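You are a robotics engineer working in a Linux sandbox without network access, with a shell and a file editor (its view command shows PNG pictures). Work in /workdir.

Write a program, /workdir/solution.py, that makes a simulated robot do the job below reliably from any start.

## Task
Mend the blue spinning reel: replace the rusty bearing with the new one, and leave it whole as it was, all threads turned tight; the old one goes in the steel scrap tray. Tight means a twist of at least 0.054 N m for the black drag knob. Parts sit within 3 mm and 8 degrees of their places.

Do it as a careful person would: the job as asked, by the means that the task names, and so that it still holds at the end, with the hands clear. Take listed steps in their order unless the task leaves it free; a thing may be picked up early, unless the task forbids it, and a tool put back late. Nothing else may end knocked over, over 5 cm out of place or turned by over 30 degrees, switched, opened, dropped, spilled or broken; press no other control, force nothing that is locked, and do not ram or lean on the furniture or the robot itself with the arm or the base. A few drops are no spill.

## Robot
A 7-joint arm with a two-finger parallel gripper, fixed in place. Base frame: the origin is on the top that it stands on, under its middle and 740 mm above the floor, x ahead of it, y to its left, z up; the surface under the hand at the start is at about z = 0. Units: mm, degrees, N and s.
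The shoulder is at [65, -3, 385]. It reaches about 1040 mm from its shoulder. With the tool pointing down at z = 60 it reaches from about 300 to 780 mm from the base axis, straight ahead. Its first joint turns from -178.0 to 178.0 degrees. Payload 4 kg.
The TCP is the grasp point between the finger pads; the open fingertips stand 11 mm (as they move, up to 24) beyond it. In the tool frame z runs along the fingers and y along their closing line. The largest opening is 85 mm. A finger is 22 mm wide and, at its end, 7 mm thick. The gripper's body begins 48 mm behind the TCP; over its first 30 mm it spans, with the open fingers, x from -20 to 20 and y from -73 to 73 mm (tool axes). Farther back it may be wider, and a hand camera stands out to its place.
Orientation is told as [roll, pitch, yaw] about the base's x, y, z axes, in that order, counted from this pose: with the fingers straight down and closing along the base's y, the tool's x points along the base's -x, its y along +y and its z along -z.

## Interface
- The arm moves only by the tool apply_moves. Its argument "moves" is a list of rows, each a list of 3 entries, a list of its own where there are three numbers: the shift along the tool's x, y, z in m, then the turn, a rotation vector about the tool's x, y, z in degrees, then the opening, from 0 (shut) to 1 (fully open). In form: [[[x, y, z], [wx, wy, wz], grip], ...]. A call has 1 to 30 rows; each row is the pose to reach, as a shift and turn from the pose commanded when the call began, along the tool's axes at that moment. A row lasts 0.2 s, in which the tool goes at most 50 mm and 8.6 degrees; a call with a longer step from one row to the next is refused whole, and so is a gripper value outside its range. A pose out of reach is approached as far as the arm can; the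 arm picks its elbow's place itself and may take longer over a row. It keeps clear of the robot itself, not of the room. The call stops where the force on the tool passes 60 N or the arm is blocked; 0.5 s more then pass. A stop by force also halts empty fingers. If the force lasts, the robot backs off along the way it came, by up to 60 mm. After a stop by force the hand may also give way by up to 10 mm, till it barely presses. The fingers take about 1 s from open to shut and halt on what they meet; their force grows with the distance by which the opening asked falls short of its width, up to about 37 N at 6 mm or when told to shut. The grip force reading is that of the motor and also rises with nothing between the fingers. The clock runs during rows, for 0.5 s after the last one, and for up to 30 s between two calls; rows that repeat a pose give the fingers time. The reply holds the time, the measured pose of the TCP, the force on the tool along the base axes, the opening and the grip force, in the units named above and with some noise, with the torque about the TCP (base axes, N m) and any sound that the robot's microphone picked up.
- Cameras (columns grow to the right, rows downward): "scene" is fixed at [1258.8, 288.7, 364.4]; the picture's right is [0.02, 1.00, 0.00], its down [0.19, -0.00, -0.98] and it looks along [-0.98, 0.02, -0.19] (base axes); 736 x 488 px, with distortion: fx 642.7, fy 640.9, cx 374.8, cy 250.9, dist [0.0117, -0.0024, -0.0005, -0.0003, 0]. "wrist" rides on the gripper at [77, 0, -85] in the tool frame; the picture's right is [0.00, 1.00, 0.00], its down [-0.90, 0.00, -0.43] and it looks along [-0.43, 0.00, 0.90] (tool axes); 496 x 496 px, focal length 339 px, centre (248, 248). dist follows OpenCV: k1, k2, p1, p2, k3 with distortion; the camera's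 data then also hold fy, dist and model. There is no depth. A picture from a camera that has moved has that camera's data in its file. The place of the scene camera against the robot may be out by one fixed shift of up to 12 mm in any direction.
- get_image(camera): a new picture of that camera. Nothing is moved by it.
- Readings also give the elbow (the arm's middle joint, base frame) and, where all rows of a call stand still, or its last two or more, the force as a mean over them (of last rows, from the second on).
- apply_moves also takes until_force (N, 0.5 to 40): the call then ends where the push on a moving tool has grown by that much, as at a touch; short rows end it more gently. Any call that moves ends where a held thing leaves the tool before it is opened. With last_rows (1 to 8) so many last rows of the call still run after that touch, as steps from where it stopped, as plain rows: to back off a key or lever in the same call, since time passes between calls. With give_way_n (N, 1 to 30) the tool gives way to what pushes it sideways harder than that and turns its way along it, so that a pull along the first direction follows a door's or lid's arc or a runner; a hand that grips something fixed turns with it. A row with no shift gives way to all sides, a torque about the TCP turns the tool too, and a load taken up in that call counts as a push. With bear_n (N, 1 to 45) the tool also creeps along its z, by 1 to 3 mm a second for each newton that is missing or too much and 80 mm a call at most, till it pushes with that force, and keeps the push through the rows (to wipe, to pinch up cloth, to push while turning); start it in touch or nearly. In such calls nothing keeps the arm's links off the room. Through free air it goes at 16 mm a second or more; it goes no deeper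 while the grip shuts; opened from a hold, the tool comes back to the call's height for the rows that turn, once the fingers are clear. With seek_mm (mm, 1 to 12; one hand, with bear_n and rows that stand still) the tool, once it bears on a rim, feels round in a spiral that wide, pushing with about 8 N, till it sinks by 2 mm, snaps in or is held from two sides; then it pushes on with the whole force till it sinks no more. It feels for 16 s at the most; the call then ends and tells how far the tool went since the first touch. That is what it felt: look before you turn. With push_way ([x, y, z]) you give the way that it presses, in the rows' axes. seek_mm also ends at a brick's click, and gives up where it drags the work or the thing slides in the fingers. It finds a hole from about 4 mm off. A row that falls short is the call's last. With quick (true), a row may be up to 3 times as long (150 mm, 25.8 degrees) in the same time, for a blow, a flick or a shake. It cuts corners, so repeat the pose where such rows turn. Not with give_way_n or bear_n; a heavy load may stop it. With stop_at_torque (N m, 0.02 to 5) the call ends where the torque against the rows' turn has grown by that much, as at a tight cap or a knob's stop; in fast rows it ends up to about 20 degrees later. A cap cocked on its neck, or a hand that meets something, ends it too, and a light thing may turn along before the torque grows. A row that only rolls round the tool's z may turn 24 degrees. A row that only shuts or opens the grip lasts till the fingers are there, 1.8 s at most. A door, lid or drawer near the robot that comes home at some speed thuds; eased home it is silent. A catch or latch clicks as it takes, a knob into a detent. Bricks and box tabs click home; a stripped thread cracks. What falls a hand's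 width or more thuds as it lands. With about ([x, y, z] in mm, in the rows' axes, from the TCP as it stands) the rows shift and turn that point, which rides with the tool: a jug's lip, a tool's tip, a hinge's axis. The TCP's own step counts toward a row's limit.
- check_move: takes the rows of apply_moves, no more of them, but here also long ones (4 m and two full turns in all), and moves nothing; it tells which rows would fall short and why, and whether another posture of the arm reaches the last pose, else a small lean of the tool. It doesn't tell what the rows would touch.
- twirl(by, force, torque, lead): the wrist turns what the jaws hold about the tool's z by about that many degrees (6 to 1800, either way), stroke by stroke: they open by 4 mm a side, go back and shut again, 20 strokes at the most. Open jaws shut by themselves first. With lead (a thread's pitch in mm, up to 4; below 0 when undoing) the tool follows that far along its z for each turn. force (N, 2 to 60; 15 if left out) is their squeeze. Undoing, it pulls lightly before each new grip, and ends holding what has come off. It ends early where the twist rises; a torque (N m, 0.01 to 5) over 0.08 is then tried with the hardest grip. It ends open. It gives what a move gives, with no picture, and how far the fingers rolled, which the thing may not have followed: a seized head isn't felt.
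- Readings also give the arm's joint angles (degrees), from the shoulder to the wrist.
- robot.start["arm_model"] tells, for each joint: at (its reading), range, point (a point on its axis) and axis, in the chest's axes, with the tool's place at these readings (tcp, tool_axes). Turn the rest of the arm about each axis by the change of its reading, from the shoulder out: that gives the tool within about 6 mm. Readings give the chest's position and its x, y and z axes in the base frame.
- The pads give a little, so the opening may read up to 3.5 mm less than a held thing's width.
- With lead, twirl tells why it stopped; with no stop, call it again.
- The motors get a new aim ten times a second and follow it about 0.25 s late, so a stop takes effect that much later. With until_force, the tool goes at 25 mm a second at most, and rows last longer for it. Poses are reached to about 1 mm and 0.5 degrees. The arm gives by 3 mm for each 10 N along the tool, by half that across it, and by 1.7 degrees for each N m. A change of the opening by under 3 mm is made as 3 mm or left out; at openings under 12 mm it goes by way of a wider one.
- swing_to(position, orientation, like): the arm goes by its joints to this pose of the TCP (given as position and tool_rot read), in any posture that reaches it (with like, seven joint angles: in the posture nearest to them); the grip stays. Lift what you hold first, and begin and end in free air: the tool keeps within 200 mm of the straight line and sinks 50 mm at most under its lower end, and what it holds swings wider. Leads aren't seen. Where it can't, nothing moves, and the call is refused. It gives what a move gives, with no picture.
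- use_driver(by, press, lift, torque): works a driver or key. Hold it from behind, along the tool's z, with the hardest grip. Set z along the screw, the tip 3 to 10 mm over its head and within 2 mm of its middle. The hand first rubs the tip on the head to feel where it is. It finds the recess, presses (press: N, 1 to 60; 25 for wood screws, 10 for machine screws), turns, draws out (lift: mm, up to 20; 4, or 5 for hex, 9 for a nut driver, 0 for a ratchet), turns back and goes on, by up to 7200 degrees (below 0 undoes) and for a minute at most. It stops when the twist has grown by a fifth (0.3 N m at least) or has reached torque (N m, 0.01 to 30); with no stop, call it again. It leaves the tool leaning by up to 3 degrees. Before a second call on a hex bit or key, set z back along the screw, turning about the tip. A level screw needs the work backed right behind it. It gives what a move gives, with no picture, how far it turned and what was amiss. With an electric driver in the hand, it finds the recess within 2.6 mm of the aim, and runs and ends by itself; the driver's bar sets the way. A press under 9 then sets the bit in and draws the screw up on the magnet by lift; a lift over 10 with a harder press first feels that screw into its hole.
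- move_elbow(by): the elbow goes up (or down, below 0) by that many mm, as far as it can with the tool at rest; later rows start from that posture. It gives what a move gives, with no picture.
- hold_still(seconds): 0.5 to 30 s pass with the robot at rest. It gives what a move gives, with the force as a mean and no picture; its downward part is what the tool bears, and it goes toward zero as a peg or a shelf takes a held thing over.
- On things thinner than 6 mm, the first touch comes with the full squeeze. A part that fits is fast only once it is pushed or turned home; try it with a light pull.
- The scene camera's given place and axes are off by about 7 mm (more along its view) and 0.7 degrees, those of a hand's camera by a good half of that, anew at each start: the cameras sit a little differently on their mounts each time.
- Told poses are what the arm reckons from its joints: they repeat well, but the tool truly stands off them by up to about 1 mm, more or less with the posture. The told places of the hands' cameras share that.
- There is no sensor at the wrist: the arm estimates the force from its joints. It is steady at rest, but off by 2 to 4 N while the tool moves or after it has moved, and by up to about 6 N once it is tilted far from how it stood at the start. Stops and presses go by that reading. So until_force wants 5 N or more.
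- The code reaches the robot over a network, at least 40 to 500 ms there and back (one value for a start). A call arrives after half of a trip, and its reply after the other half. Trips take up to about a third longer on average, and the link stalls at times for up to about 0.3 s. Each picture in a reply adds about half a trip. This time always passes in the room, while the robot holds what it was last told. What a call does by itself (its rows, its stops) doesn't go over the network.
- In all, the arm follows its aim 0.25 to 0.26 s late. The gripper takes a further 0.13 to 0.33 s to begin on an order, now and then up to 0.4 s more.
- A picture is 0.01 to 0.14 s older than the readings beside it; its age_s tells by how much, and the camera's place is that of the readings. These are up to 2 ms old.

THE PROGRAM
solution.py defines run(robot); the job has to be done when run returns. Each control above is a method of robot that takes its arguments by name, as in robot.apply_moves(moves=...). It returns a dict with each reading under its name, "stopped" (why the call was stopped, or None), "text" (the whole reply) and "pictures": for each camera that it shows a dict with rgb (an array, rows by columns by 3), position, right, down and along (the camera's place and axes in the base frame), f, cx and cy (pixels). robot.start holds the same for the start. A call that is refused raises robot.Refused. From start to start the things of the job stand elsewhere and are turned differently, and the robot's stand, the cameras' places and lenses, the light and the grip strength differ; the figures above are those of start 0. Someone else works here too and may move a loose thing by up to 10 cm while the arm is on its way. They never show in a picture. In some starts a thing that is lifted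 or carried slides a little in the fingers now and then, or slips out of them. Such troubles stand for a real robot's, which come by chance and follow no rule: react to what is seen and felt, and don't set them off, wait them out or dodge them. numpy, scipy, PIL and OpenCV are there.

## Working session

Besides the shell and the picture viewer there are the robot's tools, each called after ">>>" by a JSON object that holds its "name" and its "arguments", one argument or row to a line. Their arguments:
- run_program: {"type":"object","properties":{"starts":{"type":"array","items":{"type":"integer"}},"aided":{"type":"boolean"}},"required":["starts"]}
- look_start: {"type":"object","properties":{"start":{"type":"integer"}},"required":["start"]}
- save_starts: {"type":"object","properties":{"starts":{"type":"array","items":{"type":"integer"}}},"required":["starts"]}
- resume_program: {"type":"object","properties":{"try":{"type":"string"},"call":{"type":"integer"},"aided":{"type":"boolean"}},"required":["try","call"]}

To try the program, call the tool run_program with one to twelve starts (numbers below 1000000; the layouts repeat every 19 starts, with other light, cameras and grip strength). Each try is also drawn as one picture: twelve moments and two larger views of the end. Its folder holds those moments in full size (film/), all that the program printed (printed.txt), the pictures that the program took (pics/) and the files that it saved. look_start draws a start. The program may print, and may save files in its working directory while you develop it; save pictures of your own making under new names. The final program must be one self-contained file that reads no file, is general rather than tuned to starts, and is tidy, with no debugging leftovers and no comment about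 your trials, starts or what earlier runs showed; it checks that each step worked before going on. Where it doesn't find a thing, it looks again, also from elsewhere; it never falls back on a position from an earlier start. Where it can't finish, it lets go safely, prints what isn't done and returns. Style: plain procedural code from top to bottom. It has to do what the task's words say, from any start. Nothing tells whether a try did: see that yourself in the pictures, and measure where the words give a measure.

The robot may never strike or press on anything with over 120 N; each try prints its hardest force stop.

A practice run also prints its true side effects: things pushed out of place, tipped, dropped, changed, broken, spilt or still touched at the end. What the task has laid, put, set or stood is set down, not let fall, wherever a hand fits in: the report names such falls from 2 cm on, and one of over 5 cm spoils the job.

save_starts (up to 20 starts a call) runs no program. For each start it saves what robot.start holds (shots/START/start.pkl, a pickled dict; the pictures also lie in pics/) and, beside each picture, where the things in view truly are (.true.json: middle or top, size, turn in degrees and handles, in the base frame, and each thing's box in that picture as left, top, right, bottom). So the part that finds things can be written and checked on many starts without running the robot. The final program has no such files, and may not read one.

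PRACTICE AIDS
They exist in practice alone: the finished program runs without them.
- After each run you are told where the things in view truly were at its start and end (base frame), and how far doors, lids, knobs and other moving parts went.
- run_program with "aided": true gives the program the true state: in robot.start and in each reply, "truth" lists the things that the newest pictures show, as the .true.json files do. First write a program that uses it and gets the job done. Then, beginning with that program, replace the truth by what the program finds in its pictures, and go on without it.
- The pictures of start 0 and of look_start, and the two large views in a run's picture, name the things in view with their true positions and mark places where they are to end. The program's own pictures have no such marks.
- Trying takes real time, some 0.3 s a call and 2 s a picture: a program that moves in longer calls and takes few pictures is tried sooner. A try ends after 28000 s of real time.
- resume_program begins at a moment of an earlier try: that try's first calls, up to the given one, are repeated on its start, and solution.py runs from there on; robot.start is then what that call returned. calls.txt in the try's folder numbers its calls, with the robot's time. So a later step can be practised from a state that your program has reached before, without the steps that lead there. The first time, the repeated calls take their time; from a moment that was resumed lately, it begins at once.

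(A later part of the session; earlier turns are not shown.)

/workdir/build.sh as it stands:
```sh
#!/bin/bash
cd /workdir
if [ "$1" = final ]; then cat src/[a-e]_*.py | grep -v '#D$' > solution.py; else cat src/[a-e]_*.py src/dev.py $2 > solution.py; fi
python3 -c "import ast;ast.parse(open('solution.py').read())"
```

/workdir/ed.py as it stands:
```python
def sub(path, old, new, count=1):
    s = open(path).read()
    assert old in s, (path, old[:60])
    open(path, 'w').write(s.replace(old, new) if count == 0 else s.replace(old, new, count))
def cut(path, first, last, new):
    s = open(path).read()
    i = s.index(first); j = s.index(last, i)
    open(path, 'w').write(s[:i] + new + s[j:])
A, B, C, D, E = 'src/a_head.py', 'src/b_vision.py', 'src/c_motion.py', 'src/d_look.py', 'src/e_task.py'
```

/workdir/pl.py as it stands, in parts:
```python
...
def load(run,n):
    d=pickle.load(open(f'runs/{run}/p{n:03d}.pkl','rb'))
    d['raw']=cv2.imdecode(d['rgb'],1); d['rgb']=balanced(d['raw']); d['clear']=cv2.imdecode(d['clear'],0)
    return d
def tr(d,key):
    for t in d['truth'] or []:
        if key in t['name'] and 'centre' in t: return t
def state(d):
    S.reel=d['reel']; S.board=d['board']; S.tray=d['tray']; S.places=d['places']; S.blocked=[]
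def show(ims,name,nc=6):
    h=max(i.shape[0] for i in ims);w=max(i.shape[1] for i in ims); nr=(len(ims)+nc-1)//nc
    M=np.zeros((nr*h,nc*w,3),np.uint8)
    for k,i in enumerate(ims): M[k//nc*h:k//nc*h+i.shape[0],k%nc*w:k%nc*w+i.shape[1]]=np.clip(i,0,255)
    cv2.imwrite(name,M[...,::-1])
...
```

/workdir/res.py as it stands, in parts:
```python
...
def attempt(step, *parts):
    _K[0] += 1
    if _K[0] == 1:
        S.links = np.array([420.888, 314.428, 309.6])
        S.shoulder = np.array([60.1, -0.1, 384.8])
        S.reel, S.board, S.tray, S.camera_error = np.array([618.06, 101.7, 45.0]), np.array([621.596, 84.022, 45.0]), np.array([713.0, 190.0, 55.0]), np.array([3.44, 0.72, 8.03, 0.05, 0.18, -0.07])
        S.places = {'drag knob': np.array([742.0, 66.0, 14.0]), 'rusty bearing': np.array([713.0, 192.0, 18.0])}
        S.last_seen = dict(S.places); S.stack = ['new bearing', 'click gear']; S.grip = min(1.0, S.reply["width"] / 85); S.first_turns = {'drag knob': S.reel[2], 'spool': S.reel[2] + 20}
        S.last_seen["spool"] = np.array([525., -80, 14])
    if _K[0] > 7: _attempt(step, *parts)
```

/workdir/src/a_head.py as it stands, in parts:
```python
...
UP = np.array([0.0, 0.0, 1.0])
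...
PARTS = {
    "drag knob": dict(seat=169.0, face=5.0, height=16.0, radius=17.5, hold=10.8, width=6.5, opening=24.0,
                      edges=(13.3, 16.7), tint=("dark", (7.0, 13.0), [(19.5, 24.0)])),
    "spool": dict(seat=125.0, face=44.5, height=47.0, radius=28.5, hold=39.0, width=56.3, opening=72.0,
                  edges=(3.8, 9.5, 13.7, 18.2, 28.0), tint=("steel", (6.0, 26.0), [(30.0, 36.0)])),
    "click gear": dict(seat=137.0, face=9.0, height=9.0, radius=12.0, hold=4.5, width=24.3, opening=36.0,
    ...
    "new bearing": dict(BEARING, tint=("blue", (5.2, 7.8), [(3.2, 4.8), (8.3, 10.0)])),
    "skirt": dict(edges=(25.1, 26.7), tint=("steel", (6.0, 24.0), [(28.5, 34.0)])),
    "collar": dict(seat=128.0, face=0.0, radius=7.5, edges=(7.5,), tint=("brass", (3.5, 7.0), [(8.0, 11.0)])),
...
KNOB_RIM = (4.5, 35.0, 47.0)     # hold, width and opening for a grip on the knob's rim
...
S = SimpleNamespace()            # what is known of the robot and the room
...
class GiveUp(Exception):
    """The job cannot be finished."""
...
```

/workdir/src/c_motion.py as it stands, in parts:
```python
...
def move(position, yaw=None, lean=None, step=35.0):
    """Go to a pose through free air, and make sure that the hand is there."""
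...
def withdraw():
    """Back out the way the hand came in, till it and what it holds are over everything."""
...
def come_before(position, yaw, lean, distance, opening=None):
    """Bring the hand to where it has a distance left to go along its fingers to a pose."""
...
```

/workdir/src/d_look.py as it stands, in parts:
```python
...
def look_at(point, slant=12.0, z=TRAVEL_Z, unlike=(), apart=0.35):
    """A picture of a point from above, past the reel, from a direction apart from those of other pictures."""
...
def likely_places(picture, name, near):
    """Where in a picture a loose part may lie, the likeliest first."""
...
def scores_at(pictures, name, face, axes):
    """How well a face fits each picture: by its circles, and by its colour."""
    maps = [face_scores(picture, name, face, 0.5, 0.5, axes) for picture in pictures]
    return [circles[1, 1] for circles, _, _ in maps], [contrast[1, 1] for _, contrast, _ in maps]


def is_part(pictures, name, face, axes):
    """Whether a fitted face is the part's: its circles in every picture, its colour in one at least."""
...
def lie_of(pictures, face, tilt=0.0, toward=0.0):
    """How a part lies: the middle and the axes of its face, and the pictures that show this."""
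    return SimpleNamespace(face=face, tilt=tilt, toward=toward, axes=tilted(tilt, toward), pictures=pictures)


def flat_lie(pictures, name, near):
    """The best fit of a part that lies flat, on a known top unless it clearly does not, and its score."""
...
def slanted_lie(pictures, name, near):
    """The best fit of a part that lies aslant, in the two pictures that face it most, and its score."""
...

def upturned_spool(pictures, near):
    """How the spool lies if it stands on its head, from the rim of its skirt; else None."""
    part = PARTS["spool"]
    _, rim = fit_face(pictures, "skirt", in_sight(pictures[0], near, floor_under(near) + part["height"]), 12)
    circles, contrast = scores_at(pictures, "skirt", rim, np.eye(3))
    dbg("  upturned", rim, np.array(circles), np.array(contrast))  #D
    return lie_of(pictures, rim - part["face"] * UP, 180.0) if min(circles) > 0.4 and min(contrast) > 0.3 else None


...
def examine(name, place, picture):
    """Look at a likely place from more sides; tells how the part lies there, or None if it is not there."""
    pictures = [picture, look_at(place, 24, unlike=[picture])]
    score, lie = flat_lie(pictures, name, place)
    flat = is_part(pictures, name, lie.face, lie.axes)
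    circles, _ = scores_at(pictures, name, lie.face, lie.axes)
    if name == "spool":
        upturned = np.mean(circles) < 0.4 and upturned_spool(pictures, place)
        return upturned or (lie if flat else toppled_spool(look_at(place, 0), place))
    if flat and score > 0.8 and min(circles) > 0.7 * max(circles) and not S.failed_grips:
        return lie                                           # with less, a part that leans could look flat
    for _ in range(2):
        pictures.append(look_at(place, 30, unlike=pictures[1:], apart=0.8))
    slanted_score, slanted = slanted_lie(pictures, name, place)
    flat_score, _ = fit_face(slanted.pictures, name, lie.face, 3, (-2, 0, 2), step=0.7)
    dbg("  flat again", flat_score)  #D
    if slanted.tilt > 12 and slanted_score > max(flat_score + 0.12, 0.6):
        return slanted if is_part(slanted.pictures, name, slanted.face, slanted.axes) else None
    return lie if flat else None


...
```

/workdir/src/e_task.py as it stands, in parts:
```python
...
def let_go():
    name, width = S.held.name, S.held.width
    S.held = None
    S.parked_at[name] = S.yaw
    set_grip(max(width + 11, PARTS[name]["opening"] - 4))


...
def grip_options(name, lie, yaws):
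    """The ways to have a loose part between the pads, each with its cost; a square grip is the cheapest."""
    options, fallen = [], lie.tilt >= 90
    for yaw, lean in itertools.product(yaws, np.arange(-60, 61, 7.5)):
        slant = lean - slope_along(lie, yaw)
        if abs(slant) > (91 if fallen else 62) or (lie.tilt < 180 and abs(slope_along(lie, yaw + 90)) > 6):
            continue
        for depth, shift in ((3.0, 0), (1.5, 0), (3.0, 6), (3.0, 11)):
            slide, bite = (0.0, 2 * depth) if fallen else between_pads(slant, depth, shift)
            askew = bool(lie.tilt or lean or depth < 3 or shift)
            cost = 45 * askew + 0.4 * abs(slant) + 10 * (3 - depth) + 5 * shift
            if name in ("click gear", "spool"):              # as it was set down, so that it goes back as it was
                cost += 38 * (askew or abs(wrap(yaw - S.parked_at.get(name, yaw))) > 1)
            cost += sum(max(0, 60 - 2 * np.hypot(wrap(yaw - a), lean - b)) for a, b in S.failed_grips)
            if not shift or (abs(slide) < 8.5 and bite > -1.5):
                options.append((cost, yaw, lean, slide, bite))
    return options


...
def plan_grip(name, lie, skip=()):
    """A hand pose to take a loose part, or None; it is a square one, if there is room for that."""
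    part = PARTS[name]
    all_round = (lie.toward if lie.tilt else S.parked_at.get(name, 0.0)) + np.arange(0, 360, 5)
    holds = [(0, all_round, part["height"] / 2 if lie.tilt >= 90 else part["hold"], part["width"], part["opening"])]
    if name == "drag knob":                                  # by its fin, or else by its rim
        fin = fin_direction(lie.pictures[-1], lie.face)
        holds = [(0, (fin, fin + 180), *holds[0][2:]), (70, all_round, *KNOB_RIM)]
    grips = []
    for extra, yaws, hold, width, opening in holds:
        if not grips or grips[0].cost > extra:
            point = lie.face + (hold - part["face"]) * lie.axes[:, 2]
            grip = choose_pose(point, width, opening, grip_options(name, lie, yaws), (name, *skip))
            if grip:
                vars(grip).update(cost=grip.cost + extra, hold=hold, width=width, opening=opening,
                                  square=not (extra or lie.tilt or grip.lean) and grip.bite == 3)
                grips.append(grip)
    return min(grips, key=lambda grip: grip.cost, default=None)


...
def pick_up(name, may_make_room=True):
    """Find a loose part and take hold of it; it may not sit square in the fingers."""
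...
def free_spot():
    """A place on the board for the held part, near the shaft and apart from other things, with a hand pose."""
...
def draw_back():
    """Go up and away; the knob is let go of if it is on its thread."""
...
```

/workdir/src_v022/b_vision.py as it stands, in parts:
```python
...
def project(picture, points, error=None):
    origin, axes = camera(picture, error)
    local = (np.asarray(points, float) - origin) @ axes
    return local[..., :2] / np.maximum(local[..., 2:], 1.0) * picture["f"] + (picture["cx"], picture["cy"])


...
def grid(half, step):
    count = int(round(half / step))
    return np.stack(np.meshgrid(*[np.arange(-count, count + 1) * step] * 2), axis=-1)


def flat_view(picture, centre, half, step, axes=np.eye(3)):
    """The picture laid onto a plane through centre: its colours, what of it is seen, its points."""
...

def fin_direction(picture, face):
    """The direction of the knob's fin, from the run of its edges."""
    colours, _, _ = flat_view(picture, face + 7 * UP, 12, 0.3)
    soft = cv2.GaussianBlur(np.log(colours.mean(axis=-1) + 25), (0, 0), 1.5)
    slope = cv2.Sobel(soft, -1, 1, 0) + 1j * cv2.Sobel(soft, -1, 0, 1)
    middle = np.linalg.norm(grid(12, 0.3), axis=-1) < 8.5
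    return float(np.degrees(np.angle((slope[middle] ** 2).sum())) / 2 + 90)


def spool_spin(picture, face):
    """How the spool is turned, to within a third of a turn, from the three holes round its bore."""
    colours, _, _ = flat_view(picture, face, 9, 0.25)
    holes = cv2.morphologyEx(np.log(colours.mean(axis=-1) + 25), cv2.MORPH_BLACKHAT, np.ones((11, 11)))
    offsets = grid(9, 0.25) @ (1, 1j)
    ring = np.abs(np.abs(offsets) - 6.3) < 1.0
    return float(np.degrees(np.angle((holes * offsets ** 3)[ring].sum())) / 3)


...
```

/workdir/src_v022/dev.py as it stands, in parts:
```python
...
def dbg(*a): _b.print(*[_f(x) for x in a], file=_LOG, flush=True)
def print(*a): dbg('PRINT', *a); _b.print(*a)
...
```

```bash
cd /workdir && grep -v -E "touch$" runs/027_start97/log.txt | sed -E 's/ \| (new|gear|knob|rusty|reel|tray) \[[^|]*//g' | cut -c1-200 | sed -n 7,110p
```

```text
===== fit the click gear
===== fit the spool
   . apply 1  414.10 (783) [603.1, 117.1, 232.6] [-0.1, -0.1, 134.8] F [-1.8, 2.4, 0.0] Tz -0.10 w 0.00 j [18, 10, -52]
PIC 1 new [619, 102, 133] t0 y-122| spool [435, -165, 24] t180 y-150| rusty [713, 192, 22] t0 y90| tray [713, 189, 24] t0 y55
  is_part click gear [618.39 100.98 146.  ] [0. 0. 1.] [0.41] [0.7]
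   . apply 6  416.50 (787) [478.0, -32.7, 231.7] [-0.2, -0.1, 134.8] F [-0.5, 3.5, -1.6] Tz -0.02 w 0.00 j [3, 10, -34]
PIC 2 new [619, 102, 133] t0 y-122 | spool [435, -165, 24] t180 y-150| reel [580, 93, 94] t0 y45
  likely spool 0.63 [ 444.33 -156.85   58.5 ]
  likely spool 0.47 [336.86   8.39  58.5 ]
   . apply 5  418.80 (791) [470.6, -183.6, 231.1] [-0.1, -0.2, 134.7] F [-1.0, 3.4, -1.9] Tz -0.10 w 0.00 j [-17, 11, -14]
PIC 3 new [619, 102, 133] t0 y-122 | spool [435, -165, 24] t180 y-150| reel [580, 93, 94] t0 y45
  flat spool 0.69 [ 434.24 -165.07   42.5 ]
  is_part spool [ 435.1  -165.02   44.5 ] [0. 0. 1.] [0.19 0.25] [0.92 0.95]
  upturned [ 434.43 -165.13   47.  ] [0.58 0.66] [0.96 0.98]
grasp spool offset=[-11.02  -5.14   7.02] yaw=205.00 lean=60.00 slide=0.00 bite=6.00 room=50.00 cost=97.80 hold=23.50 width=56.30 opening=72.00 square=False
   . apply 10  422.70 (798) [336.8, -209.7, 230.4] [0.1, 0.3, -155.0] F [-1.6, 2.7, -0.3] Tz -0.07 w 0.00 j [-43, -7, 59]
   . apply 1  423.60 (799) [337.4, -211.3, 232.2] [-0.1, -0.1, -155.2] F [-1.9, 3.1, -1.4] Tz -0.15 w 0.00 j [-42, -6, 59]
   . apply 1  425.50 (800) [337.4, -211.3, 232.0] [-0.2, -0.1, -155.2] F [-2.0, 3.2, -1.3] Tz -0.14 w 72.10 j [-42, -6, 59]
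   . apply 8  427.80 (803) [337.0, -211.2, 85.2] [0.1, 60.2, -155.2] F [-2.3, 4.6, -0.7] Tz -0.73 w 72.10 j [-121, -49, 118]
   . apply 3  429.10 (804) [379.9, -190.5, 57.8] [-0.1, 59.9, -155.1] F [-2.4, 2.6, -1.6] Tz -0.45 w 72.10 j [-114, -48, 118]
PIC 4 new [619, 102, 133] t0 y-122 | spool [435, -165, 24] t180 y-150| reel [580, 93, 94] t0 y45
   . apply 6 {'until_force': 7.0} 431.20 (807) [398.7, -181.9, 45.9] [-0.1, 59.9, -155.1] F [-1.9, 2.7, -1.6] Tz -0.39 w 72.10 j [-111, -48, 117]
PIC 5 new [619, 102, 133] t0 y-122 | spool [435, -165, 24] t180 y-150| reel [580, 93, 94] t0 y45
   . apply 8 {'until_force': 7.0} 433.70 (811) [422.7, -170.3, 30.2] [0.0, 59.9, -155.1] F [-3.3, 2.9, 0.1] Tz -0.56 w 72.10 j [-107, -48, 117]
   . apply 1  435.70 (813) [422.8, -170.4, 30.1] [0.0, 59.9, -155.1] F [-3.2, 2.9, 0.3] Tz -0.55 w 54.30 j [-107, -48, 117]
   . apply 1 {'until_force': 7.0} 436.60 (815) [422.7, -170.4, 31.9] [0.0, 59.8, -155.1] F [-2.1, 2.6, -1.2] Tz -0.40 w 54.30 j [-107, -48, 117]
   . apply 13 {'until_force': 9.0} 439.80 (819) [383.4, -188.7, 57.8] [0.0, 59.8, -155.1] F [-2.0, 2.4, -1.7] Tz -0.54 w 54.30 j [-114, -48, 116]
spot spool [649.88 -14.97  14.  ] offset=[ 3.05 -6.54 12.51] yaw=115.00 lean=-30.00 slide=0.00 bite=6.00 room=50.00 cost=3.60
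   . apply 3  441.20 (822) [336.7, -210.4, 86.4] [-0.1, 59.8, -155.2] F [-1.7, 2.2, -1.1] Tz -0.38 w 54.30 j [-121, -49, 119]
   . apply 8  444.20 (827) [337.3, -212.0, 253.1] [-0.1, -0.2, -155.0] F [0.3, 0.8, -1.3] Tz -0.05 w 54.30 j [-49, -14, 56]
   . apply 1  445.80 (829) [337.3, -209.3, 255.0] [-0.1, -0.2, -155.0] F [-1.0, 1.9, -1.6] Tz -0.15 w 54.30 j [-48, -14, 56]
   . apply 1  446.70 (831) [337.1, -210.5, 253.6] [0.2, 0.3, -155.0] F [-1.1, 2.2, -1.3] Tz -0.07 w 54.30 j [-49, -14, 56]
   . apply 12  449.70 (837) [637.3, 11.8, 255.6] [0.0, 0.2, 115.0] F [-0.3, 2.0, -1.5] Tz 0.01 w 54.30 j [8, 12, -60]
   . apply 1  450.60 (838) [637.0, 11.6, 254.1] [-0.4, -0.3, 115.1] F [-2.3, 2.0, 0.9] Tz 0.02 w 54.30 j [7, 12, -59]
PIC 6 new [619, 102, 133] t0 y-122 | spool [637, 12, 239] t120 y127| rusty [713, 192, 22] t0 y90| tray [713, 189, 24] t0 y55
  taken 0 4937
   . apply 3  452.30 (842) [675.9, -71.4, 253.3] [-0.4, -0.4, 115.2] F [-0.5, 3.5, -1.7] Tz 0.02 w 54.30 j [-2, 12, -52]
   . apply 4  453.70 (845) [677.3, -71.5, 160.5] [-0.6, -30.2, 115.4] F [-1.8, 2.3, -0.1] Tz -0.26 w 54.30 j [-17, 2, -46]
   . apply 1  454.60 (847) [675.7, -71.2, 158.2] [0.4, -29.9, 114.4] F [-3.2, 2.3, -0.3] Tz -0.38 w 54.30 j [-17, 2, -47]
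   . apply 3  455.80 (850) [661.4, -41.5, 101.7] [0.3, -30.0, 114.5] F [-1.3, 2.4, -0.7] Tz -0.18 w 54.30 j [-15, 1, -44]
   . apply 1  456.70 (852) [662.3, -41.7, 102.6] [0.4, -30.0, 114.9] F [-3.3, 3.2, -0.3] Tz -0.25 w 54.30 j [-15, 1, -44]
   . apply 12 {'until_force': 8.0} 459.80 (857) [652.6, -21.7, 64.0] [0.0, -29.7, 115.2] F [-2.1, 2.6, -0.2] Tz -0.10 w 54.30 j [-14, 1, -42]
   . apply 15 {'until_force': 5.5} 462.40 (864) [653.6, -22.6, 55.2] [-0.1, -29.8, 115.2] F [-3.0, 4.4, 1.5] Tz -0.19 w 54.30 j [-14, 1, -42]
   . apply 9 {'until_force': 5.5} 463.90 (871) [653.3, -22.7, 55.1] [0.0, -29.8, 115.2] F [-3.0, 2.8, 0.6] Tz -0.23 w 54.30 j [-14, 1, -42]
   . apply 9 {'until_force': 5.5} 465.40 (877) [653.2, -22.7, 55.1] [0.0, -29.8, 115.2] F [-3.3, 2.1, 0.5] Tz -0.29 w 54.30 j [-14, 1, -42]
   . apply 1  466.70 (880) [653.2, -22.7, 55.1] [0.0, -29.8, 115.2] F [-2.7, 2.2, -0.2] Tz -0.28 w 68.00 j [-14, 1, -42]
   . apply 5  468.50 (882) [675.2, -71.7, 158.6] [0.0, -29.7, 115.2] F [-1.7, 4.5, -0.2] Tz -0.16 w 68.00 j [-17, 2, -46]
   . apply 4  470.10 (884) [676.3, -71.5, 232.2] [0.1, -0.2, 115.4] F [0.6, 1.5, -0.7] Tz 0.01 w 68.00 j [-2, 12, -52]
   . apply 4  471.50 (886) [622.0, 45.1, 232.2] [0.0, -0.1, 115.4] F [-0.7, 1.6, -0.9] Tz 0.14 w 68.00 j [11, 12, -62]
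PIC 7 new [619, 102, 133] t0 y-122| spool [645, -18, 41] t89 y-150| rusty [713, 192, 22] t0 y90| tray [713, 189, 24] t0 y55
  likely spool 0.61 [642.04 -12.47  58.5 ]
   . apply 3  473.20 (890) [657.9, -46.7, 231.2] [0.1, -0.5, 115.4] F [-1.1, 2.5, -0.3] Tz 0.05 w 68.00 j [1, 12, -53]
PIC 8 new [619, 102, 133] t0 y-122| spool [645, -18, 41] t89 y-150| reel [580, 93, 94] t0 y45
  flat spool 0.23 [647.08 -17.36  38.5 ]
  is_part spool [649.23 -20.66  58.5 ] [0. 0. 1.] [0.05 0.03] [0.48 0.22]
  upturned [645.9  -19.08  61.  ] [0.27 0.28] [0.51 0.09]
   . apply 4  475.80 (894) [609.3, 57.4, 232.4] [0.1, -0.1, 115.3] F [-2.5, 1.1, -0.4] Tz -0.13 w 68.00 j [13, 12, -63]
PIC 9 new [619, 102, 133] t0 y-122| spool [645, -18, 41] t89 y-150| rusty [713, 192, 22] t0 y90| tray [713, 189, 24] t0 y55
  toppled 1.40 [644.58 -20.01 116.  ]
grasp spool offset=[-0.8   1.65 13.92] yaw=116.00 lean=7.50 slide=0.00 bite=6.00 room=17.11 cost=116.03 hold=23.50 width=56.30 opening=72.00 square=False
   . apply 2  477.70 (898) [637.2, -4.4, 231.5] [0.1, -0.4, 116.0] F [-1.6, 3.6, -2.4] Tz -0.09 w 68.00 j [6, 12, -56]
   . apply 1  478.90 (900) [637.2, -5.6, 232.0] [0.0, -0.2, 116.0] F [-1.4, 3.4, -1.9] Tz 0.00 w 72.10 j [6, 12, -56]
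   . apply 3  480.20 (903) [637.3, -5.5, 164.9] [0.0, 7.0, 116.0] F [-0.6, 3.6, 0.6] Tz -0.14 w 72.10 j [11, 16, -61]
   . apply 3  481.40 (905) [640.9, -11.4, 109.7] [0.2, 7.5, 116.0] F [-1.8, 2.8, -0.4] Tz 0.00 w 72.10 j [11, 15, -61]
PIC 10 new [619, 102, 133] t0 y-122 | spool [645, -18, 41] t89 y-150| reel [580, 93, 94] t0 y45
   . apply 6 {'until_force': 7.0} 483.60 (909) [642.1, -14.1, 86.8] [0.2, 7.5, 116.0] F [0.3, 1.5, 0.9] Tz 0.00 w 72.10 j [10, 15, -60]
PIC 11 new [619, 102, 133] t0 y-122 | spool [645, -18, 41] t89 y-150| reel [580, 93, 94] t0 y45
   . apply 8 {'until_force': 7.0} 486.10 (912) [643.9, -18.0, 54.6] [0.2, 7.5, 116.0] F [-1.9, 1.7, -1.3] Tz 0.09 w 72.10 j [9, 14, -60]
   . apply 1  488.30 (917) [643.7, -17.8, 55.3] [0.2, 7.5, 116.0] F [-0.5, 2.7, 0.2] Tz -0.06 w 54.80 j [10, 14, -60]
   . apply 1 {'until_force': 7.0} 489.20 (918) [643.4, -18.1, 57.0] [0.3, 7.5, 116.0] F [-1.5, 2.9, -2.4] Tz -0.06 w 54.80 j [10, 14, -60]
   . apply 13 {'until_force': 9.0} 492.40 (924) [641.2, -11.6, 106.8] [0.2, 7.5, 116.0] F [-1.7, 2.2, -1.2] Tz -0.17 w 54.80 j [11, 15, -60]
spot spool [621.6  -43.26  14.  ] offset=[ -0.79 -11.35   8.73] yaw=86.00 lean=-52.50 slide=0.00 bite=6.00 room=50.00 cost=31.20
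   . apply 3  495.80 (931) [636.9, -5.4, 164.4] [0.3, 7.5, 116.0] F [-0.8, 0.9, -0.7] Tz 0.00 w 54.80 j [12, 16, -61]
   . apply 4  497.40 (934) [637.4, -5.3, 254.5] [0.1, -0.2, 116.0] F [-0.8, 2.4, -2.3] Tz -0.05 w 54.80 j [6, 13, -56]
   . apply 4  498.90 (937) [623.4, -13.1, 253.8] [-0.1, -0.3, 86.3] F [-0.3, 3.0, -0.7] Tz 0.05 w 54.80 j [9, 21, -81]
PIC 12 new [619, 102, 133] t0 y-122 | spool [624, -12, 240] t81 y-159| reel [580, 93, 94] t0 y45
  taken 0 4937
   . apply 4  500.70 (941) [614.6, -141.6, 253.1] [0.0, -0.3, 86.0] F [-1.5, 1.9, -1.6] Tz 0.02 w 54.80 j [-4, 21, -69]
   . apply 7  502.90 (945) [614.5, -141.4, 137.7] [0.3, -52.6, 85.6] F [-3.4, 4.5, -0.3] Tz -0.67 w 54.80 j [-36, -1, -45]
   . apply 3  504.20 (947) [618.7, -90.0, 98.8] [0.3, -52.5, 85.6] F [-3.7, 3.6, -0.6] Tz -0.61 w 54.80 j [-33, -2, -42]
   . apply 12 {'until_force': 8.0} 507.20 (953) [620.8, -53.9, 70.8] [0.4, -52.5, 85.6] F [-3.8, 3.6, -0.1] Tz -0.66 w 54.80 j [-30, -3, -41]
   . apply 15 {'until_force': 5.5} 510.70 (962) [620.8, -54.0, 55.2] [0.4, -52.5, 85.6] F [-3.1, 2.2, 0.2] Tz -0.64 w 54.80 j [-30, -3, -40]
   . apply 1  512.00 (965) [620.9, -53.7, 55.2] [0.4, -52.5, 85.6] F [-3.2, 2.2, 0.9] Tz -0.64 w 68.00 j [-30, -3, -40]
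   . apply 5  513.60 (968) [614.1, -142.0, 138.8] [-0.2, -52.5, 86.1] F [-3.1, 3.3, 1.7] Tz -0.55 w 68.00 j [-36, -1, -45]
   . apply 8  516.10 (971) [614.6, -142.1, 232.6] [-0.4, -0.2, 85.8] F [-2.7, 1.9, -1.3] Tz -0.17 w 68.00 j [-4, 21, -68]
   . apply 5  517.80 (973) [625.8, 23.1, 233.0] [-0.4, 0.0, 85.7] F [-1.6, 2.8, -0.4] Tz 0.01 w 68.00 j [14, 21, -85]
PIC 13 new [619, 102, 133] t0 y-122| spool [621, -56, 38] t0 y-113| rusty [713, 192, 22] t0 y90| tray [713, 189, 24] t0 y55
  likely spool 1.06 [620.57 -56.81  58.5 ]
   . apply 4  519.70 (976) [617.6, -94.6, 232.5] [-0.4, -0.4, 85.8] F [-0.4, 2.1, -1.2] Tz 0.12 w 68.00 j [1, 21, -72]
PIC 14 new [619, 102, 133] t0 y-122| spool [621, -56, 38] t0 y-113| rusty [713, 192, 22] t0 y90| tray [713, 189, 24] t0 y55
  flat spool 1.02 [620.6  -56.78  56.5 ]
  is_part spool [620.51 -57.06  58.5 ] [0. 0. 1.] [0.61 0.56] [0.99 0.87]
grasp spool offset=[ 0.    0.   17.04] yaw=85.92 lean=0.00 slide=0.00 bite=3.00 room=50.00 cost=0.00 hold=39.00 width=56.30 opening=72.00 square=True
   . apply 2  521.70 (979) [619.5, -57.4, 232.1] [-0.3, -0.1, 85.7] F [-1.0, 0.0, -0.6] Tz 0.00 w 68.00 j [5, 21, -76]
   . apply 1  522.80 (980) [619.6, -57.5, 232.0] [-0.3, -0.2, 85.8] F [-0.9, 0.0, -0.6] Tz 0.02 w 72.10 j [5, 21, -76]
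   . apply 5  524.40 (982) [620.3, -57.1, 125.7] [-0.1, -0.2, 85.8] F [-0.3, 2.0, 0.2] Tz -0.03 w 72.10 j [4, 19, -74]
PIC 15 new [619, 102, 133] t0 y-122 | spool [621, -56, 38] t0 y-113| rusty [713, 192, 22] t0 y90| tray [713, 189, 24] t0 y55
  again [-0.61 -0.32  0.  ]
  is_part spool [619.9  -57.39  58.5 ] [0. 0. 1.] [0.5  0.55] [0.92 0.87]
   . apply 10 {'until_force': 7.0} 527.40 (986) [619.3, -57.4, 86.4] [-0.1, -0.1, 85.8] F [-2.6, 3.3, 0.1] Tz 0.20 w 72.10 j [4, 18, -73]
PIC 16 new [619, 102, 133] t0 y-122 | spool [621, -56, 38] t0 y-113| reel [580, 93, 94] t0 y45
  again [-0.4  -0.33  0.  ]
  is_part spool [619.5  -57.71  58.5 ] [0. 0. 1.] [0.5  0.47] [0.86 0.93]
   . apply 4 {'until_force': 7.0} 529.20 (989) [619.7, -57.1, 69.9] [-0.1, -0.1, 85.8] F [-1.6, 1.9, 0.8] Tz 0.02 w 72.10 j [3, 17, -72]
```

```bash
cd /workdir && grep -n -A3 -B3 "===== fit the new" runs/022_start57/log.txt | cut -c1-150; grep -c . runs/022_start57/printed.txt; cat runs/022_start57/printed.txt
```

```text
191-   . apply 3  286.10 (635) [563.2, 438.4, 299.2] [0.2, 0.1, 175.3] F [2.1, 0.3, 0.0] Tz -0.10 w 30.70 j [42, 3, -45]
192-PIC 25 
193-tray 0.95 [573.25 436.58 110.  ]
194:===== fit the new bearing
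195-   . apply 7  288.70 (639) [396.5, 325.3, 232.6] [0.1, -0.1, 135.0] F [0.4, 0.5, 0.1] Tz -0.06 w 30.70 j [51, 11, -82]
196-   . apply 1  289.60 (640) [397.5, 327.4, 231.5] [0.3, -0.1, 135.2] F [0.6, 0.2, 0.1] Tz -0.10 w 30.70 j [51, 11, -82]
197-PIC 26 
2
The drag knob is tight: 0.61 N m.
The reel is mended.
```

```bash
cd /workdir && grep " 286.1 s" runs/022_start57/calls.txt; python3 mkres.py 022_start57 25 5 && cat >> res.py <<'EOF'
_go = grip_options
def flip_all():
    global grip_options
    for name in ("drag knob", "click gear", "new bearing"):
        grip_options = lambda *a: [o for o in _go(*a) if o[2] > 50 and o[4] > 0]
        try:
            pick_up(name, False)
            grip_options = _go
            S.held.lean = -45; S.held.hold = 24; S.held.square = False
            spot, position, pose = free_spot()
            dbg("flip", spot, pose)
            come_before(position, pose.yaw, pose.lean, 45)
            move(position); let_go(); withdraw()
            S.places[name] = S.last_seen[name] = spot
            ps = [look_at(spot, 2)]
            for _ in range(3): ps.append(look_at(spot, 28, unlike=ps[1:], apart=0.8))
        except (Setback, GiveUp) as e:
            print("flip failed", name, e); draw_back()
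        grip_options = _go
    raise SystemExit
_a2 = attempt
def attempt(step, *parts):
    if _K[0] == 5:
        try: flip_all()
        except SystemExit: raise GiveUp("stop")
    _a2(step, *parts)
EOF
./build.sh dev res.py
```

```text
150 286.1 s apply_moves
```

>>> {"name": "resume_program", "arguments": {
  "try": "022_start57",
  "call": 150,
  "aided": true
}}

```text
start 57: the program ran to its end; ended at 418 s after 80 calls; force stops 0; side effects: none; picture: runs/028_start57/film.png
truly, at the start (base frame, mm): new bearing middle [489.0, 397.0, 18.0], turned 172.0 degrees; spool with green line middle [407.0, 315.0, 148.0], turned 45.0 degrees; black drag knob middle [407.0, 315.0, 177.0], turned 45.0 degrees; scrap top [573.0, 435.0, 18.0], turned -73.0 degrees; spinning reel leaflet middle [137.0, 423.0, 133.0], turned 40.0 degrees; blue spinning reel middle [368.0, 305.0, 94.0], turned 45.0 degrees
truly, at the end (base frame, mm): new bearing middle [490.0, 398.0, 18.0], turned 172.0 degrees; brass click gear middle [437.0, 200.0, 18.0], turned -115.0 degrees; spool with green line middle [519.0, 280.0, 38.0], turned 30.0 degrees; black drag knob middle [323.0, 141.0, 22.0], turned 180.0 degrees; rusty bearing middle [574.0, 438.0, 22.0], turned 105.0 degrees; scrap top [574.0, 435.0, 18.0], turned -73.0 degrees; blue spinning reel middle [369.0, 305.0, 94.0], turned 45.0 degrees; steel scrap tray middle [574.0, 435.0, 24.0], turned -73.0 degrees; reel service board middle [410.0, 297.0, 7.0], turned 45.0 degrees; spinning reel leaflet middle [137.0, 423.0, 133.0], turned 40.0 degrees
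flip failed new bearing there is no room to grip the new bearing
Could not fit the new bearing: stop.
Not done: fit the new bearing; fit the click gear; fit the spool; screw the drag knob tight.
```

```bash
cd /workdir && grep -E "PIC|grasp|flip|PRINT" runs/028_start57/log.txt | sed -E 's/ \| (spool|rusty|reel|tray) \[[^|]*//g' | cut -c1-200; cat > t29.py <<'EOF'
from pl import *
import sys
run=sys.argv[1]; key=sys.argv[2]; ims=[]
for n in map(int,sys.argv[3:]):
    p=load(run,n); t=tr(p,key); u,v=project(p,np.array(t['centre'],float)).astype(int)
    ims.append(cv2.resize(p['rgb'][max(v-35,0):v+35,max(u-35,0):u+35],None,fx=4,fy=4,interpolation=cv2.INTER_CUBIC))
show(ims,'m.png',4)
EOF
```

```text
PIC 1 new [490, 398, 18] t0 y172 | gear [384, 174, 18] t0 y30| knob [449, 209, 22] t0 y57| tray [574, 435, 24] t0 y-73
PIC 2 new [490, 398, 18] t0 y172 | gear [384, 174, 18] t0 y30| knob [449, 209, 22] t0 y57| tray [574, 435, 24] t0 y-73
grasp drag knob offset=[  2.89 -10.78  19.92] yaw=285.00 lean=52.50 slide=-9.01 bite=2.34 room=17.10 cost=140.39 hold=4.50 width=35.00 opening=47.00 square=False
PIC 3 new [490, 398, 18] t0 y172 | gear [384, 174, 18] t0 y30| knob [449, 209, 22] t0 y57| reel [369, 305, 94] t0 y45
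PIC 4 new [490, 398, 18] t0 y172 | gear [384, 174, 18] t0 y30| knob [449, 209, 22] t0 y57| reel [369, 305, 94] t0 y45
flip [321.01 166.87  14.  ] offset=[  5.5  -20.52   8.5 ] yaw=105.00 lean=-45 slide=-9.01 bite=2.34 room=16.78 cost=7.20
PIC 5 new [490, 398, 18] t0 y172 | gear [384, 174, 18] t0 y30| knob [323, 141, 22] t142 y180| tray [574, 435, 24] t0 y-73
PIC 6 new [490, 398, 18] t0 y172 | gear [384, 174, 18] t0 y30| knob [323, 141, 22] t142 y180| tray [574, 435, 24] t0 y-73
PIC 7 new [490, 398, 18] t0 y172 | gear [384, 174, 18] t0 y30| knob [323, 141, 22] t142 y180| tray [574, 435, 24] t0 y-73
PIC 8 new [490, 398, 18] t0 y172 | gear [384, 174, 18] t0 y30| knob [323, 141, 22] t142 y180
PIC 9 new [490, 398, 18] t0 y172 | gear [384, 174, 18] t0 y30| knob [323, 141, 22] t142 y180| tray [574, 435, 24] t0 y-73
PIC 10 new [490, 398, 18] t0 y172 | gear [384, 174, 18] t0 y30| knob [323, 141, 22] t142 y180| tray [574, 435, 24] t0 y-73
grasp click gear offset=[ 9.64 -6.75 20.39] yaw=325.00 lean=52.50 slide=-9.01 bite=2.34 room=19.84 cost=104.00 hold=4.50 width=24.30 opening=36.00 square=False
PIC 11 new [490, 398, 18] t0 y172 | gear [384, 174, 18] t0 y30| knob [323, 141, 22] t142 y180| tray [574, 435, 24] t0 y-73
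PIC 12 new [490, 398, 18] t0 y172 | gear [384, 174, 18] t0 y30| knob [323, 141, 22] t142 y180| tray [574, 435, 24] t0 y-73
flip [420.01 209.3   14.  ] offset=[ 17.84 -12.49   9.03] yaw=145.00 lean=-45 slide=-9.01 bite=2.34 room=23.43 cost=7.20
PIC 13 new [490, 398, 18] t0 y172 | gear [437, 200, 18] t180 y-115| knob [323, 141, 22] t142 y180| tray [574, 435, 24] t0 y-73
PIC 14 new [490, 398, 18] t0 y172 | gear [437, 200, 18] t180 y-115| knob [323, 141, 22] t142 y180| tray [574, 435, 24] t0 y-73
PIC 15 new [490, 398, 18] t0 y172 | gear [437, 200, 18] t180 y-115| knob [323, 141, 22] t142 y180| tray [574, 435, 24] t0 y-73
PIC 16 new [490, 398, 18] t0 y172 | gear [437, 200, 18] t180 y-115| knob [323, 141, 22] t142 y180| reel [369, 305, 94] t0 y45
PIC 17 new [490, 398, 18] t0 y172| knob [323, 141, 22] t142 y180| tray [574, 435, 24] t0 y-73
PIC 18 new [490, 398, 18] t0 y172 | gear [437, 200, 18] t180 y-115| knob [323, 141, 22] t142 y180| reel [369, 305, 94] t0 y45
PRINT flip failed new bearing there is no room to grip the new bearing
PRINT Could not fit the new bearing: stop.
PRINT Not done: fit the new bearing; fit the click gear; fit the spool; screw the drag knob tight.
```

```bash
cd /workdir && python3 t29.py 028_start57 knob 5 6 7 8 1 2 3 4 && cp m.png m1.png && python3 t29.py 028_start57 gear 13 14 15 16 9 10 11 12 && python3 -c "
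import cv2,numpy as np
cv2.imwrite('m.png',np.vstack([cv2.imread('m1.png'),cv2.imread('m.png')]))"
```

```text
(no output)
```

View /workdir/m.png

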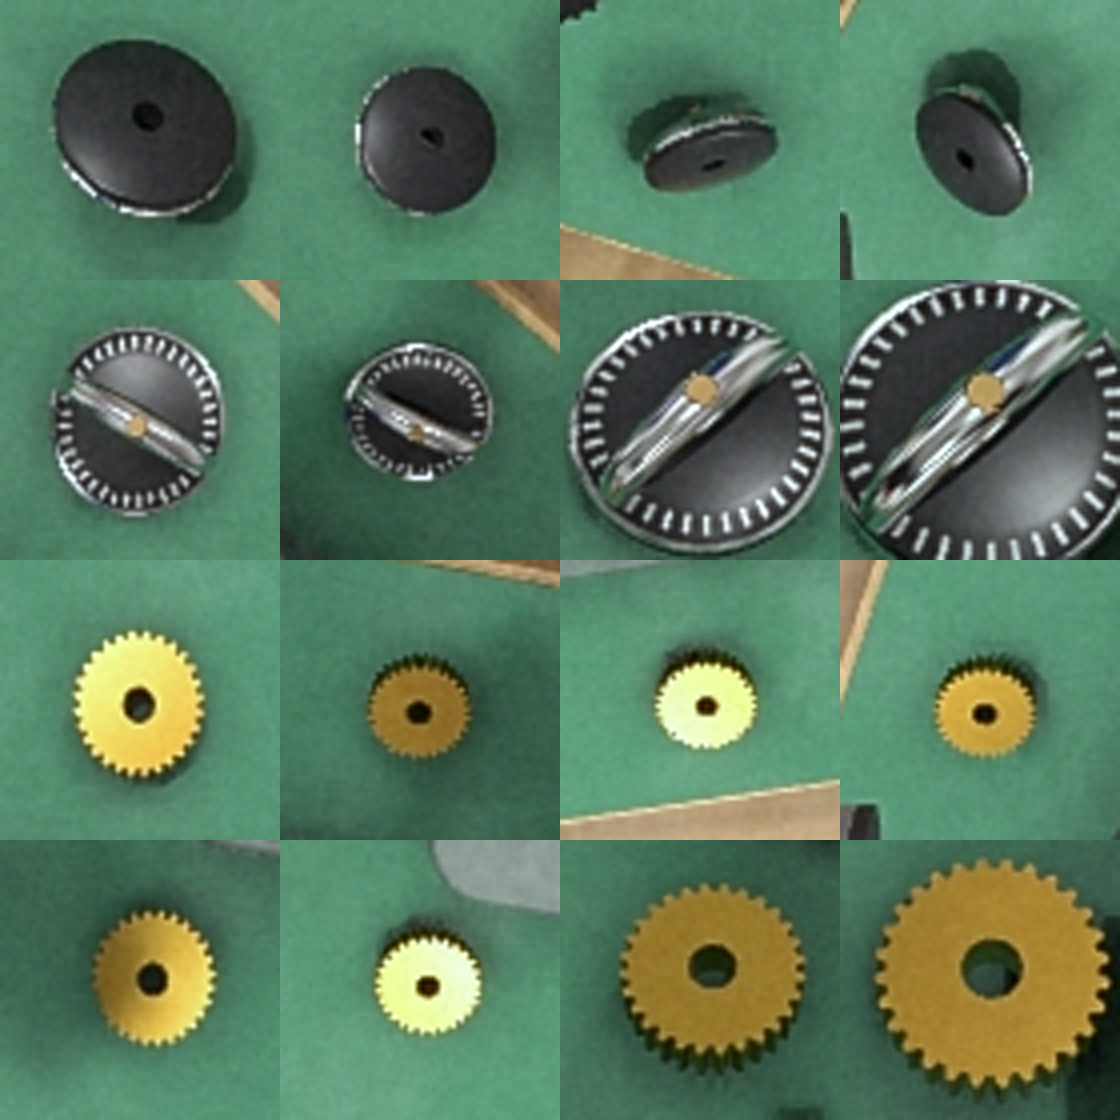

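```bash
cd /workdir && cat > t30.py <<'EOF'
from pl import *
import pl,time
pl.dbg=print
PARTS['underside']=dict(edges=(2.8,17.0),tint=('dark',(5.0,15.0),[(19.5,24.0)]))
run='028_start57'
for ns in [(5,6,7,8),(1,2)]:
    ps=[load(run,n) for n in ns]; state(ps[0]); S.places.pop('drag knob',None)
    print(tr(ps[0],'knob'))
    pl_=likely_places(ps[0],'drag knob',np.array(tr(ps[0],'knob')['centre'],float))
    sc,lie=flat_lie(ps[:2],'drag knob',pl_[0]); print(is_part(ps[:2],'drag knob',lie.face,lie.axes))
    t=time.time()
    for nm in ('drag knob','underside'):
        sc,lie=slanted_lie(ps,nm,pl_[0]); print(nm,np.array(scores_at(lie.pictures,nm,lie.face,lie.axes)),time.time()-t)
    if len(ns)==4: show([flat_view(p,lie.face,24,0.2,lie.axes)[0] for p in ps],'m.png',4)
EOF
python3 t30.py; grep -h "is_part drag knob" runs/0{19,20,21,22,23,24,25}_start*/log.txt | python3 -c "
import sys,re,numpy as np
R=[]
for l in sys.stdin:
    g=[np.array(x.split(),float) for x in re.findall(r'\[([^\]]*)\]',l)]
    if g[0][2]<100: R.append((g[2].mean(),g[2].min(),g[3].max(),g[0][2],g[1][2]))
R=np.array(sorted(R)); np.set_printoptions(precision=2,suppress=True); print(len(R)); print(R[:40])"
```

```text
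{'name': 'black drag knob', 'centre': [323.0, 141.0, 22.0], 'size': [35.0, 35.0, 16.0], 'yaw': 180.0, 'tilt': 142, 'foot_top_z': [5.0, 39.0]}
  likely drag knob 1.0611462489420995 [323.85 138.21  19.  ]
  likely drag knob 0.608071424749367 [323.5  256.36  19.  ]
  likely drag knob 0.6068691525056116 [407.25 300.89  19.  ]
  flat drag knob 0.9679017244635818 [324.   138.27  31.  ]
  is_part drag knob [324.   138.36  32.5 ] [0. 0. 1.] [0.57 0.46] [0.86 0.88]
True
  slanted drag knob 1.036072685300366 [323.98 138.48  26.3 ] 20 288
drag knob [[0.6  0.57]
 [0.9  0.9 ]] 6.411713600158691
  slanted underside 1.1335959894914205 [323.85 137.18  26.68] 36 270
underside [[0.65 0.74]
 [0.93 0.93]] 11.044317245483398
{'name': 'black drag knob', 'centre': [449.0, 209.0, 22.0], 'size': [35.0, 35.0, 16.0], 'yaw': 57.0, 'tilt': 0, 'foot_top_z': [14.0, 30.0]}
  likely drag knob 0.8292520916904305 [449.25 209.78  19.  ]
  likely drag knob 0.6079137028888739 [347.3  330.94  19.  ]
  likely drag knob 0.6074459325713741 [394.93 299.5   19.  ]
  flat drag knob 0.945416169479621 [449.67 210.27  21.  ]
  is_part drag knob [449.22 210.28  19.  ] [0. 0. 1.] [0.58 0.66] [0.54 0.81]
True
  slanted drag knob 0.9441948372305408 [449.61 210.3   20.66] 6 312
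drag knob [[0.58 0.67]
 [0.53 0.82]] 7.132434606552124
  slanted underside 0.5734293287682448 [449.54 210.64  27.  ] 14 118
underside [[0.36 0.28]
 [0.45 0.65]] 11.74232530593872
183
[[ 0.36  0.14  0.69 19.    1.  ]
 [ 0.42  0.4   0.68 10.5   1.  ]
 [ 0.42  0.35  0.77 18.06  0.96]
 [ 0.42  0.42  0.83 19.    1.  ]
 [ 0.44  0.4   0.83 19.    1.  ]
 [ 0.45  0.4   0.83 19.    1.  ]
 [ 0.45  0.44  0.82 19.    1.  ]
 [ 0.46  0.46  0.76 19.    1.  ]
 [ 0.47  0.43  0.66 19.    1.  ]
 [ 0.48  0.48  0.83 19.    1.  ]
 [ 0.49  0.45  0.52  5.    1.  ]
 [ 0.49  0.48  0.83 19.    1.  ]
 [ 0.49  0.49  0.86 19.    1.  ]
 [ 0.5   0.33  0.57 19.    1.  ]
 [ 0.5   0.49  0.84 19.    1.  ]
 [ 0.51  0.44  0.77 19.    1.  ]
 [ 0.51  0.47  0.54 10.5   1.  ]
 [ 0.51  0.42  0.79 19.    1.  ]
 [ 0.51  0.47  0.78 19.    1.  ]
 [ 0.51  0.5   0.81 19.    1.  ]
 [ 0.52  0.45  0.64 19.    1.  ]
 [ 0.52  0.51  0.77 19.    1.  ]
 [ 0.53  0.51  0.82 19.    1.  ]
 [ 0.53  0.52  0.86 19.    1.  ]
 [ 0.53  0.45  0.55 19.    1.  ]
 [ 0.53  0.49  0.54 19.    1.  ]
 [ 0.53  0.51  0.81 19.    1.  ]
 [ 0.53  0.52  0.49 19.    1.  ]
 [ 0.54  0.46  0.76 19.    1.  ]
 [ 0.54  0.51  0.81 19.    1.  ]
 [ 0.54  0.52  0.59 19.    1.  ]
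 [ 0.54  0.53  0.81 19.    1.  ]
 [ 0.55  0.45  0.68 19.    1.  ]
 [ 0.55  0.54  0.77 19.    1.  ]
 [ 0.55  0.52  0.76 19.    1.  ]
 [ 0.55  0.55  0.52 19.    1.  ]
 [ 0.55  0.48  0.77 19.    1.  ]
 [ 0.55  0.51  0.65 19.    1.  ]
 [ 0.55  0.54  0.83 19.    1.  ]
 [ 0.56  0.47  0.56 19.    1.  ]]
```

View /workdir/m.png

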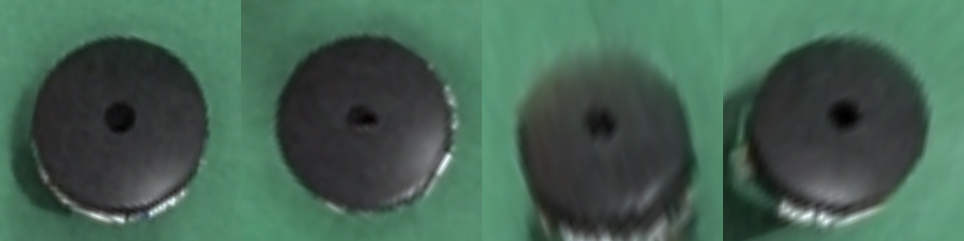

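```bash
cd /workdir && cat > t31.py <<'EOF'
from pl import *
def fin(picture, face):
    colours, _, _ = flat_view(picture, face + 7 * UP, 12, 0.3)
    soft = cv2.GaussianBlur(np.log(colours.mean(axis=-1) + 25), (0, 0), 1.5)
    slope = cv2.Sobel(soft, -1, 1, 0) + 1j * cv2.Sobel(soft, -1, 0, 1)
    middle = np.linalg.norm(grid(12, 0.3), axis=-1) < 8.5
    return abs((slope[middle] ** 2).mean())
R=[]
for f in sorted(glob.glob('runs/0[12][9012]_start*/log.txt')):
    run=f.split('/')[1]
    if run[:3] not in ('019','020','021','022'): continue
    pics=[]
    L=open(f).read().split('\n')
    for i,l in enumerate(L):
        if l.startswith('PIC'): pics.append(int(l.split()[1]))
        if l.startswith('  is_part drag knob') and L[i-1].startswith('  flat drag'):
            g=[np.array(x.split(),float) for x in re.findall(r'\[([^\]]*)\]',l)]
            if g[2].mean()>0.38: R.append((*[round(float(fin(load(run,n),g[0])),3) for n in pics[-2:]],run,pics[-1]))
print(len(R)); print(sorted(R,key=lambda r:max(r[:2]))[:8]); print(sorted(R,key=lambda r:min(r[:2]))[:8])
for n in (5,6,7,8): print(n,[round(float(fin(load('028_start57',n),np.array([324,138.3,z]))),3) for z in (19,26,32.5)])
EOF
python3 t31.py
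```

```text
61
[(0.161, 0.174, '019_start36', 68), (0.159, 0.193, '019_start25', 52), (0.2, 0.195, '019_start19', 52), (0.124, 0.2, '021_start46', 59), (0.21, 0.203, '019_start21', 61), (0.205, 0.219, '019_start26', 58), (0.157, 0.226, '022_start59', 61), (0.17, 0.232, '022_start59', 66)]
[(0.116, 0.26, '022_start73', 58), (0.117, 0.233, '020_start29', 52), (0.124, 0.2, '021_start46', 59), (0.127, 0.247, '021_start46', 52), (0.132, 0.24, '021_start54', 83), (0.143, 0.254, '021_start44', 59), (0.143, 0.313, '021_start56', 59), (0.157, 0.275, '020_start30', 60)]
5 [0.019, 0.018, 0.018]
6 [0.023, 0.022, 0.023]
7 [0.06, 0.049, 0.041]
8 [0.07, 0.083, 0.092]
```

```bash
cd /workdir && cat > fix.py <<'EOF'
from ed import *
sub(A, '''    "skirt": dict(''', '''    "knob's underside": dict(edges=(2.8, 17.0), tint=("dark", (5.0, 15.0), [(19.5, 24.0)])),
    "spool's skirt": dict(''')
sub(D, '"skirt"', '"spool\'s skirt"', 0)
cut(B, 'def fin_direction(', 'def spool_spin(', '''def fin_edges(picture, face):
    """The run of the edges in the middle of the knob, as a complex number: their strength, and twice their angle."""
    colours, _, _ = flat_view(picture, face + 7 * UP, 12, 0.3)
    soft = cv2.GaussianBlur(np.log(colours.mean(axis=-1) + 25), (0, 0), 1.5)
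    slope = cv2.Sobel(soft, -1, 1, 0) + 1j * cv2.Sobel(soft, -1, 0, 1)
    return (slope[np.linalg.norm(grid(12, 0.3), axis=-1) < 8.5] ** 2).mean()


def fin_direction(picture, face):
    return float(np.degrees(np.angle(fin_edges(picture, face))) / 2 + 90)


''')
sub(D, 'def upturned_spool(', '''def upturned_knob(pictures, near):
    """How the knob lies if its plain underside faces up; else None."""
    _, under = slanted_lie(pictures, "knob's underside", near)
    if np.min(scores_at(under.pictures, "knob's underside", under.face, under.axes)) < 0.45:
        return None
    face = under.face - PARTS["drag knob"]["face"] * under.axes[:, 2]
    return lie_of(under.pictures, face, 180 - under.tilt * (under.tilt > 12), under.toward + 180)


def upturned_spool(''')
cut(D, '''    if flat and score > 0.8 and min(circles)''', '''    slanted_score, slanted = slanted_lie(''', '''    finless = name == "drag knob" and min(abs(fin_edges(view, lie.face)) for view in pictures) < 0.07
    if flat and score > 0.8 and min(circles) > 0.7 * max(circles) and not (finless or S.failed_grips):
        return lie                                           # with less, a part that leans could look flat
    for _ in range(2):
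        pictures.append(look_at(place, 30, unlike=pictures[1:], apart=0.8))
    upturned = finless and upturned_knob(pictures, place)
    if upturned:
        return upturned
''')
sub(E, 'slide, bite = (0.0, 2 * depth) if fallen else', 'slide, bite = (-np.sign(lean) * shift, 2 * depth) if fallen else')
sub(E, '''        holds = [(0, (fin, fin + 180), *holds[0][2:]), (70, all_round, *KNOB_RIM)]''', '''        holds = [(0, (fin, fin + 180), *holds[0][2:])] * int(lie.tilt < 90) + [(70, all_round, *KNOB_RIM)]''')
EOF
python3 fix.py; tail -3 runs/028_start57/calls.txt; ls runs/028_start57/*.pkl | tail -1; python3 mkres.py 028_start57 18 5; sed -i 's/S.last_seen = dict(S.places);/S.last_seen = dict(S.places); S.places["drag knob"] = np.array([323, 141, 14.]); S.places["click gear"] = np.array([437, 200, 14.]);/' res.py; ./build.sh dev res.py; grep S.places res.py
```

```text
228 415.4 s get_image
229 417.1 s apply_moves
230 417.9 s apply_moves
runs/028_start57/p018.pkl
        S.places = {'new bearing': np.array([490.021, 398.096, 14.0]), 'spool': np.array([519.0, 280.008, 14.0]), 'rusty bearing': np.array([574.716, 439.098, 18.0]), 'drag knob': np.array([321.01, 166.871, 14.0]), 'click gear': np.array([420.005, 209.297, 14.0])}
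        S.last_seen = dict(S.places); S.places["drag knob"] = np.array([323, 141, 14.]); S.places["click gear"] = np.array([437, 200, 14.]); S.stack = []; S.grip = min(1.0, S.reply["width"] / 85); S.first_turns = {'drag knob': S.reel[2], 'spool': S.reel[2] + 20}
```

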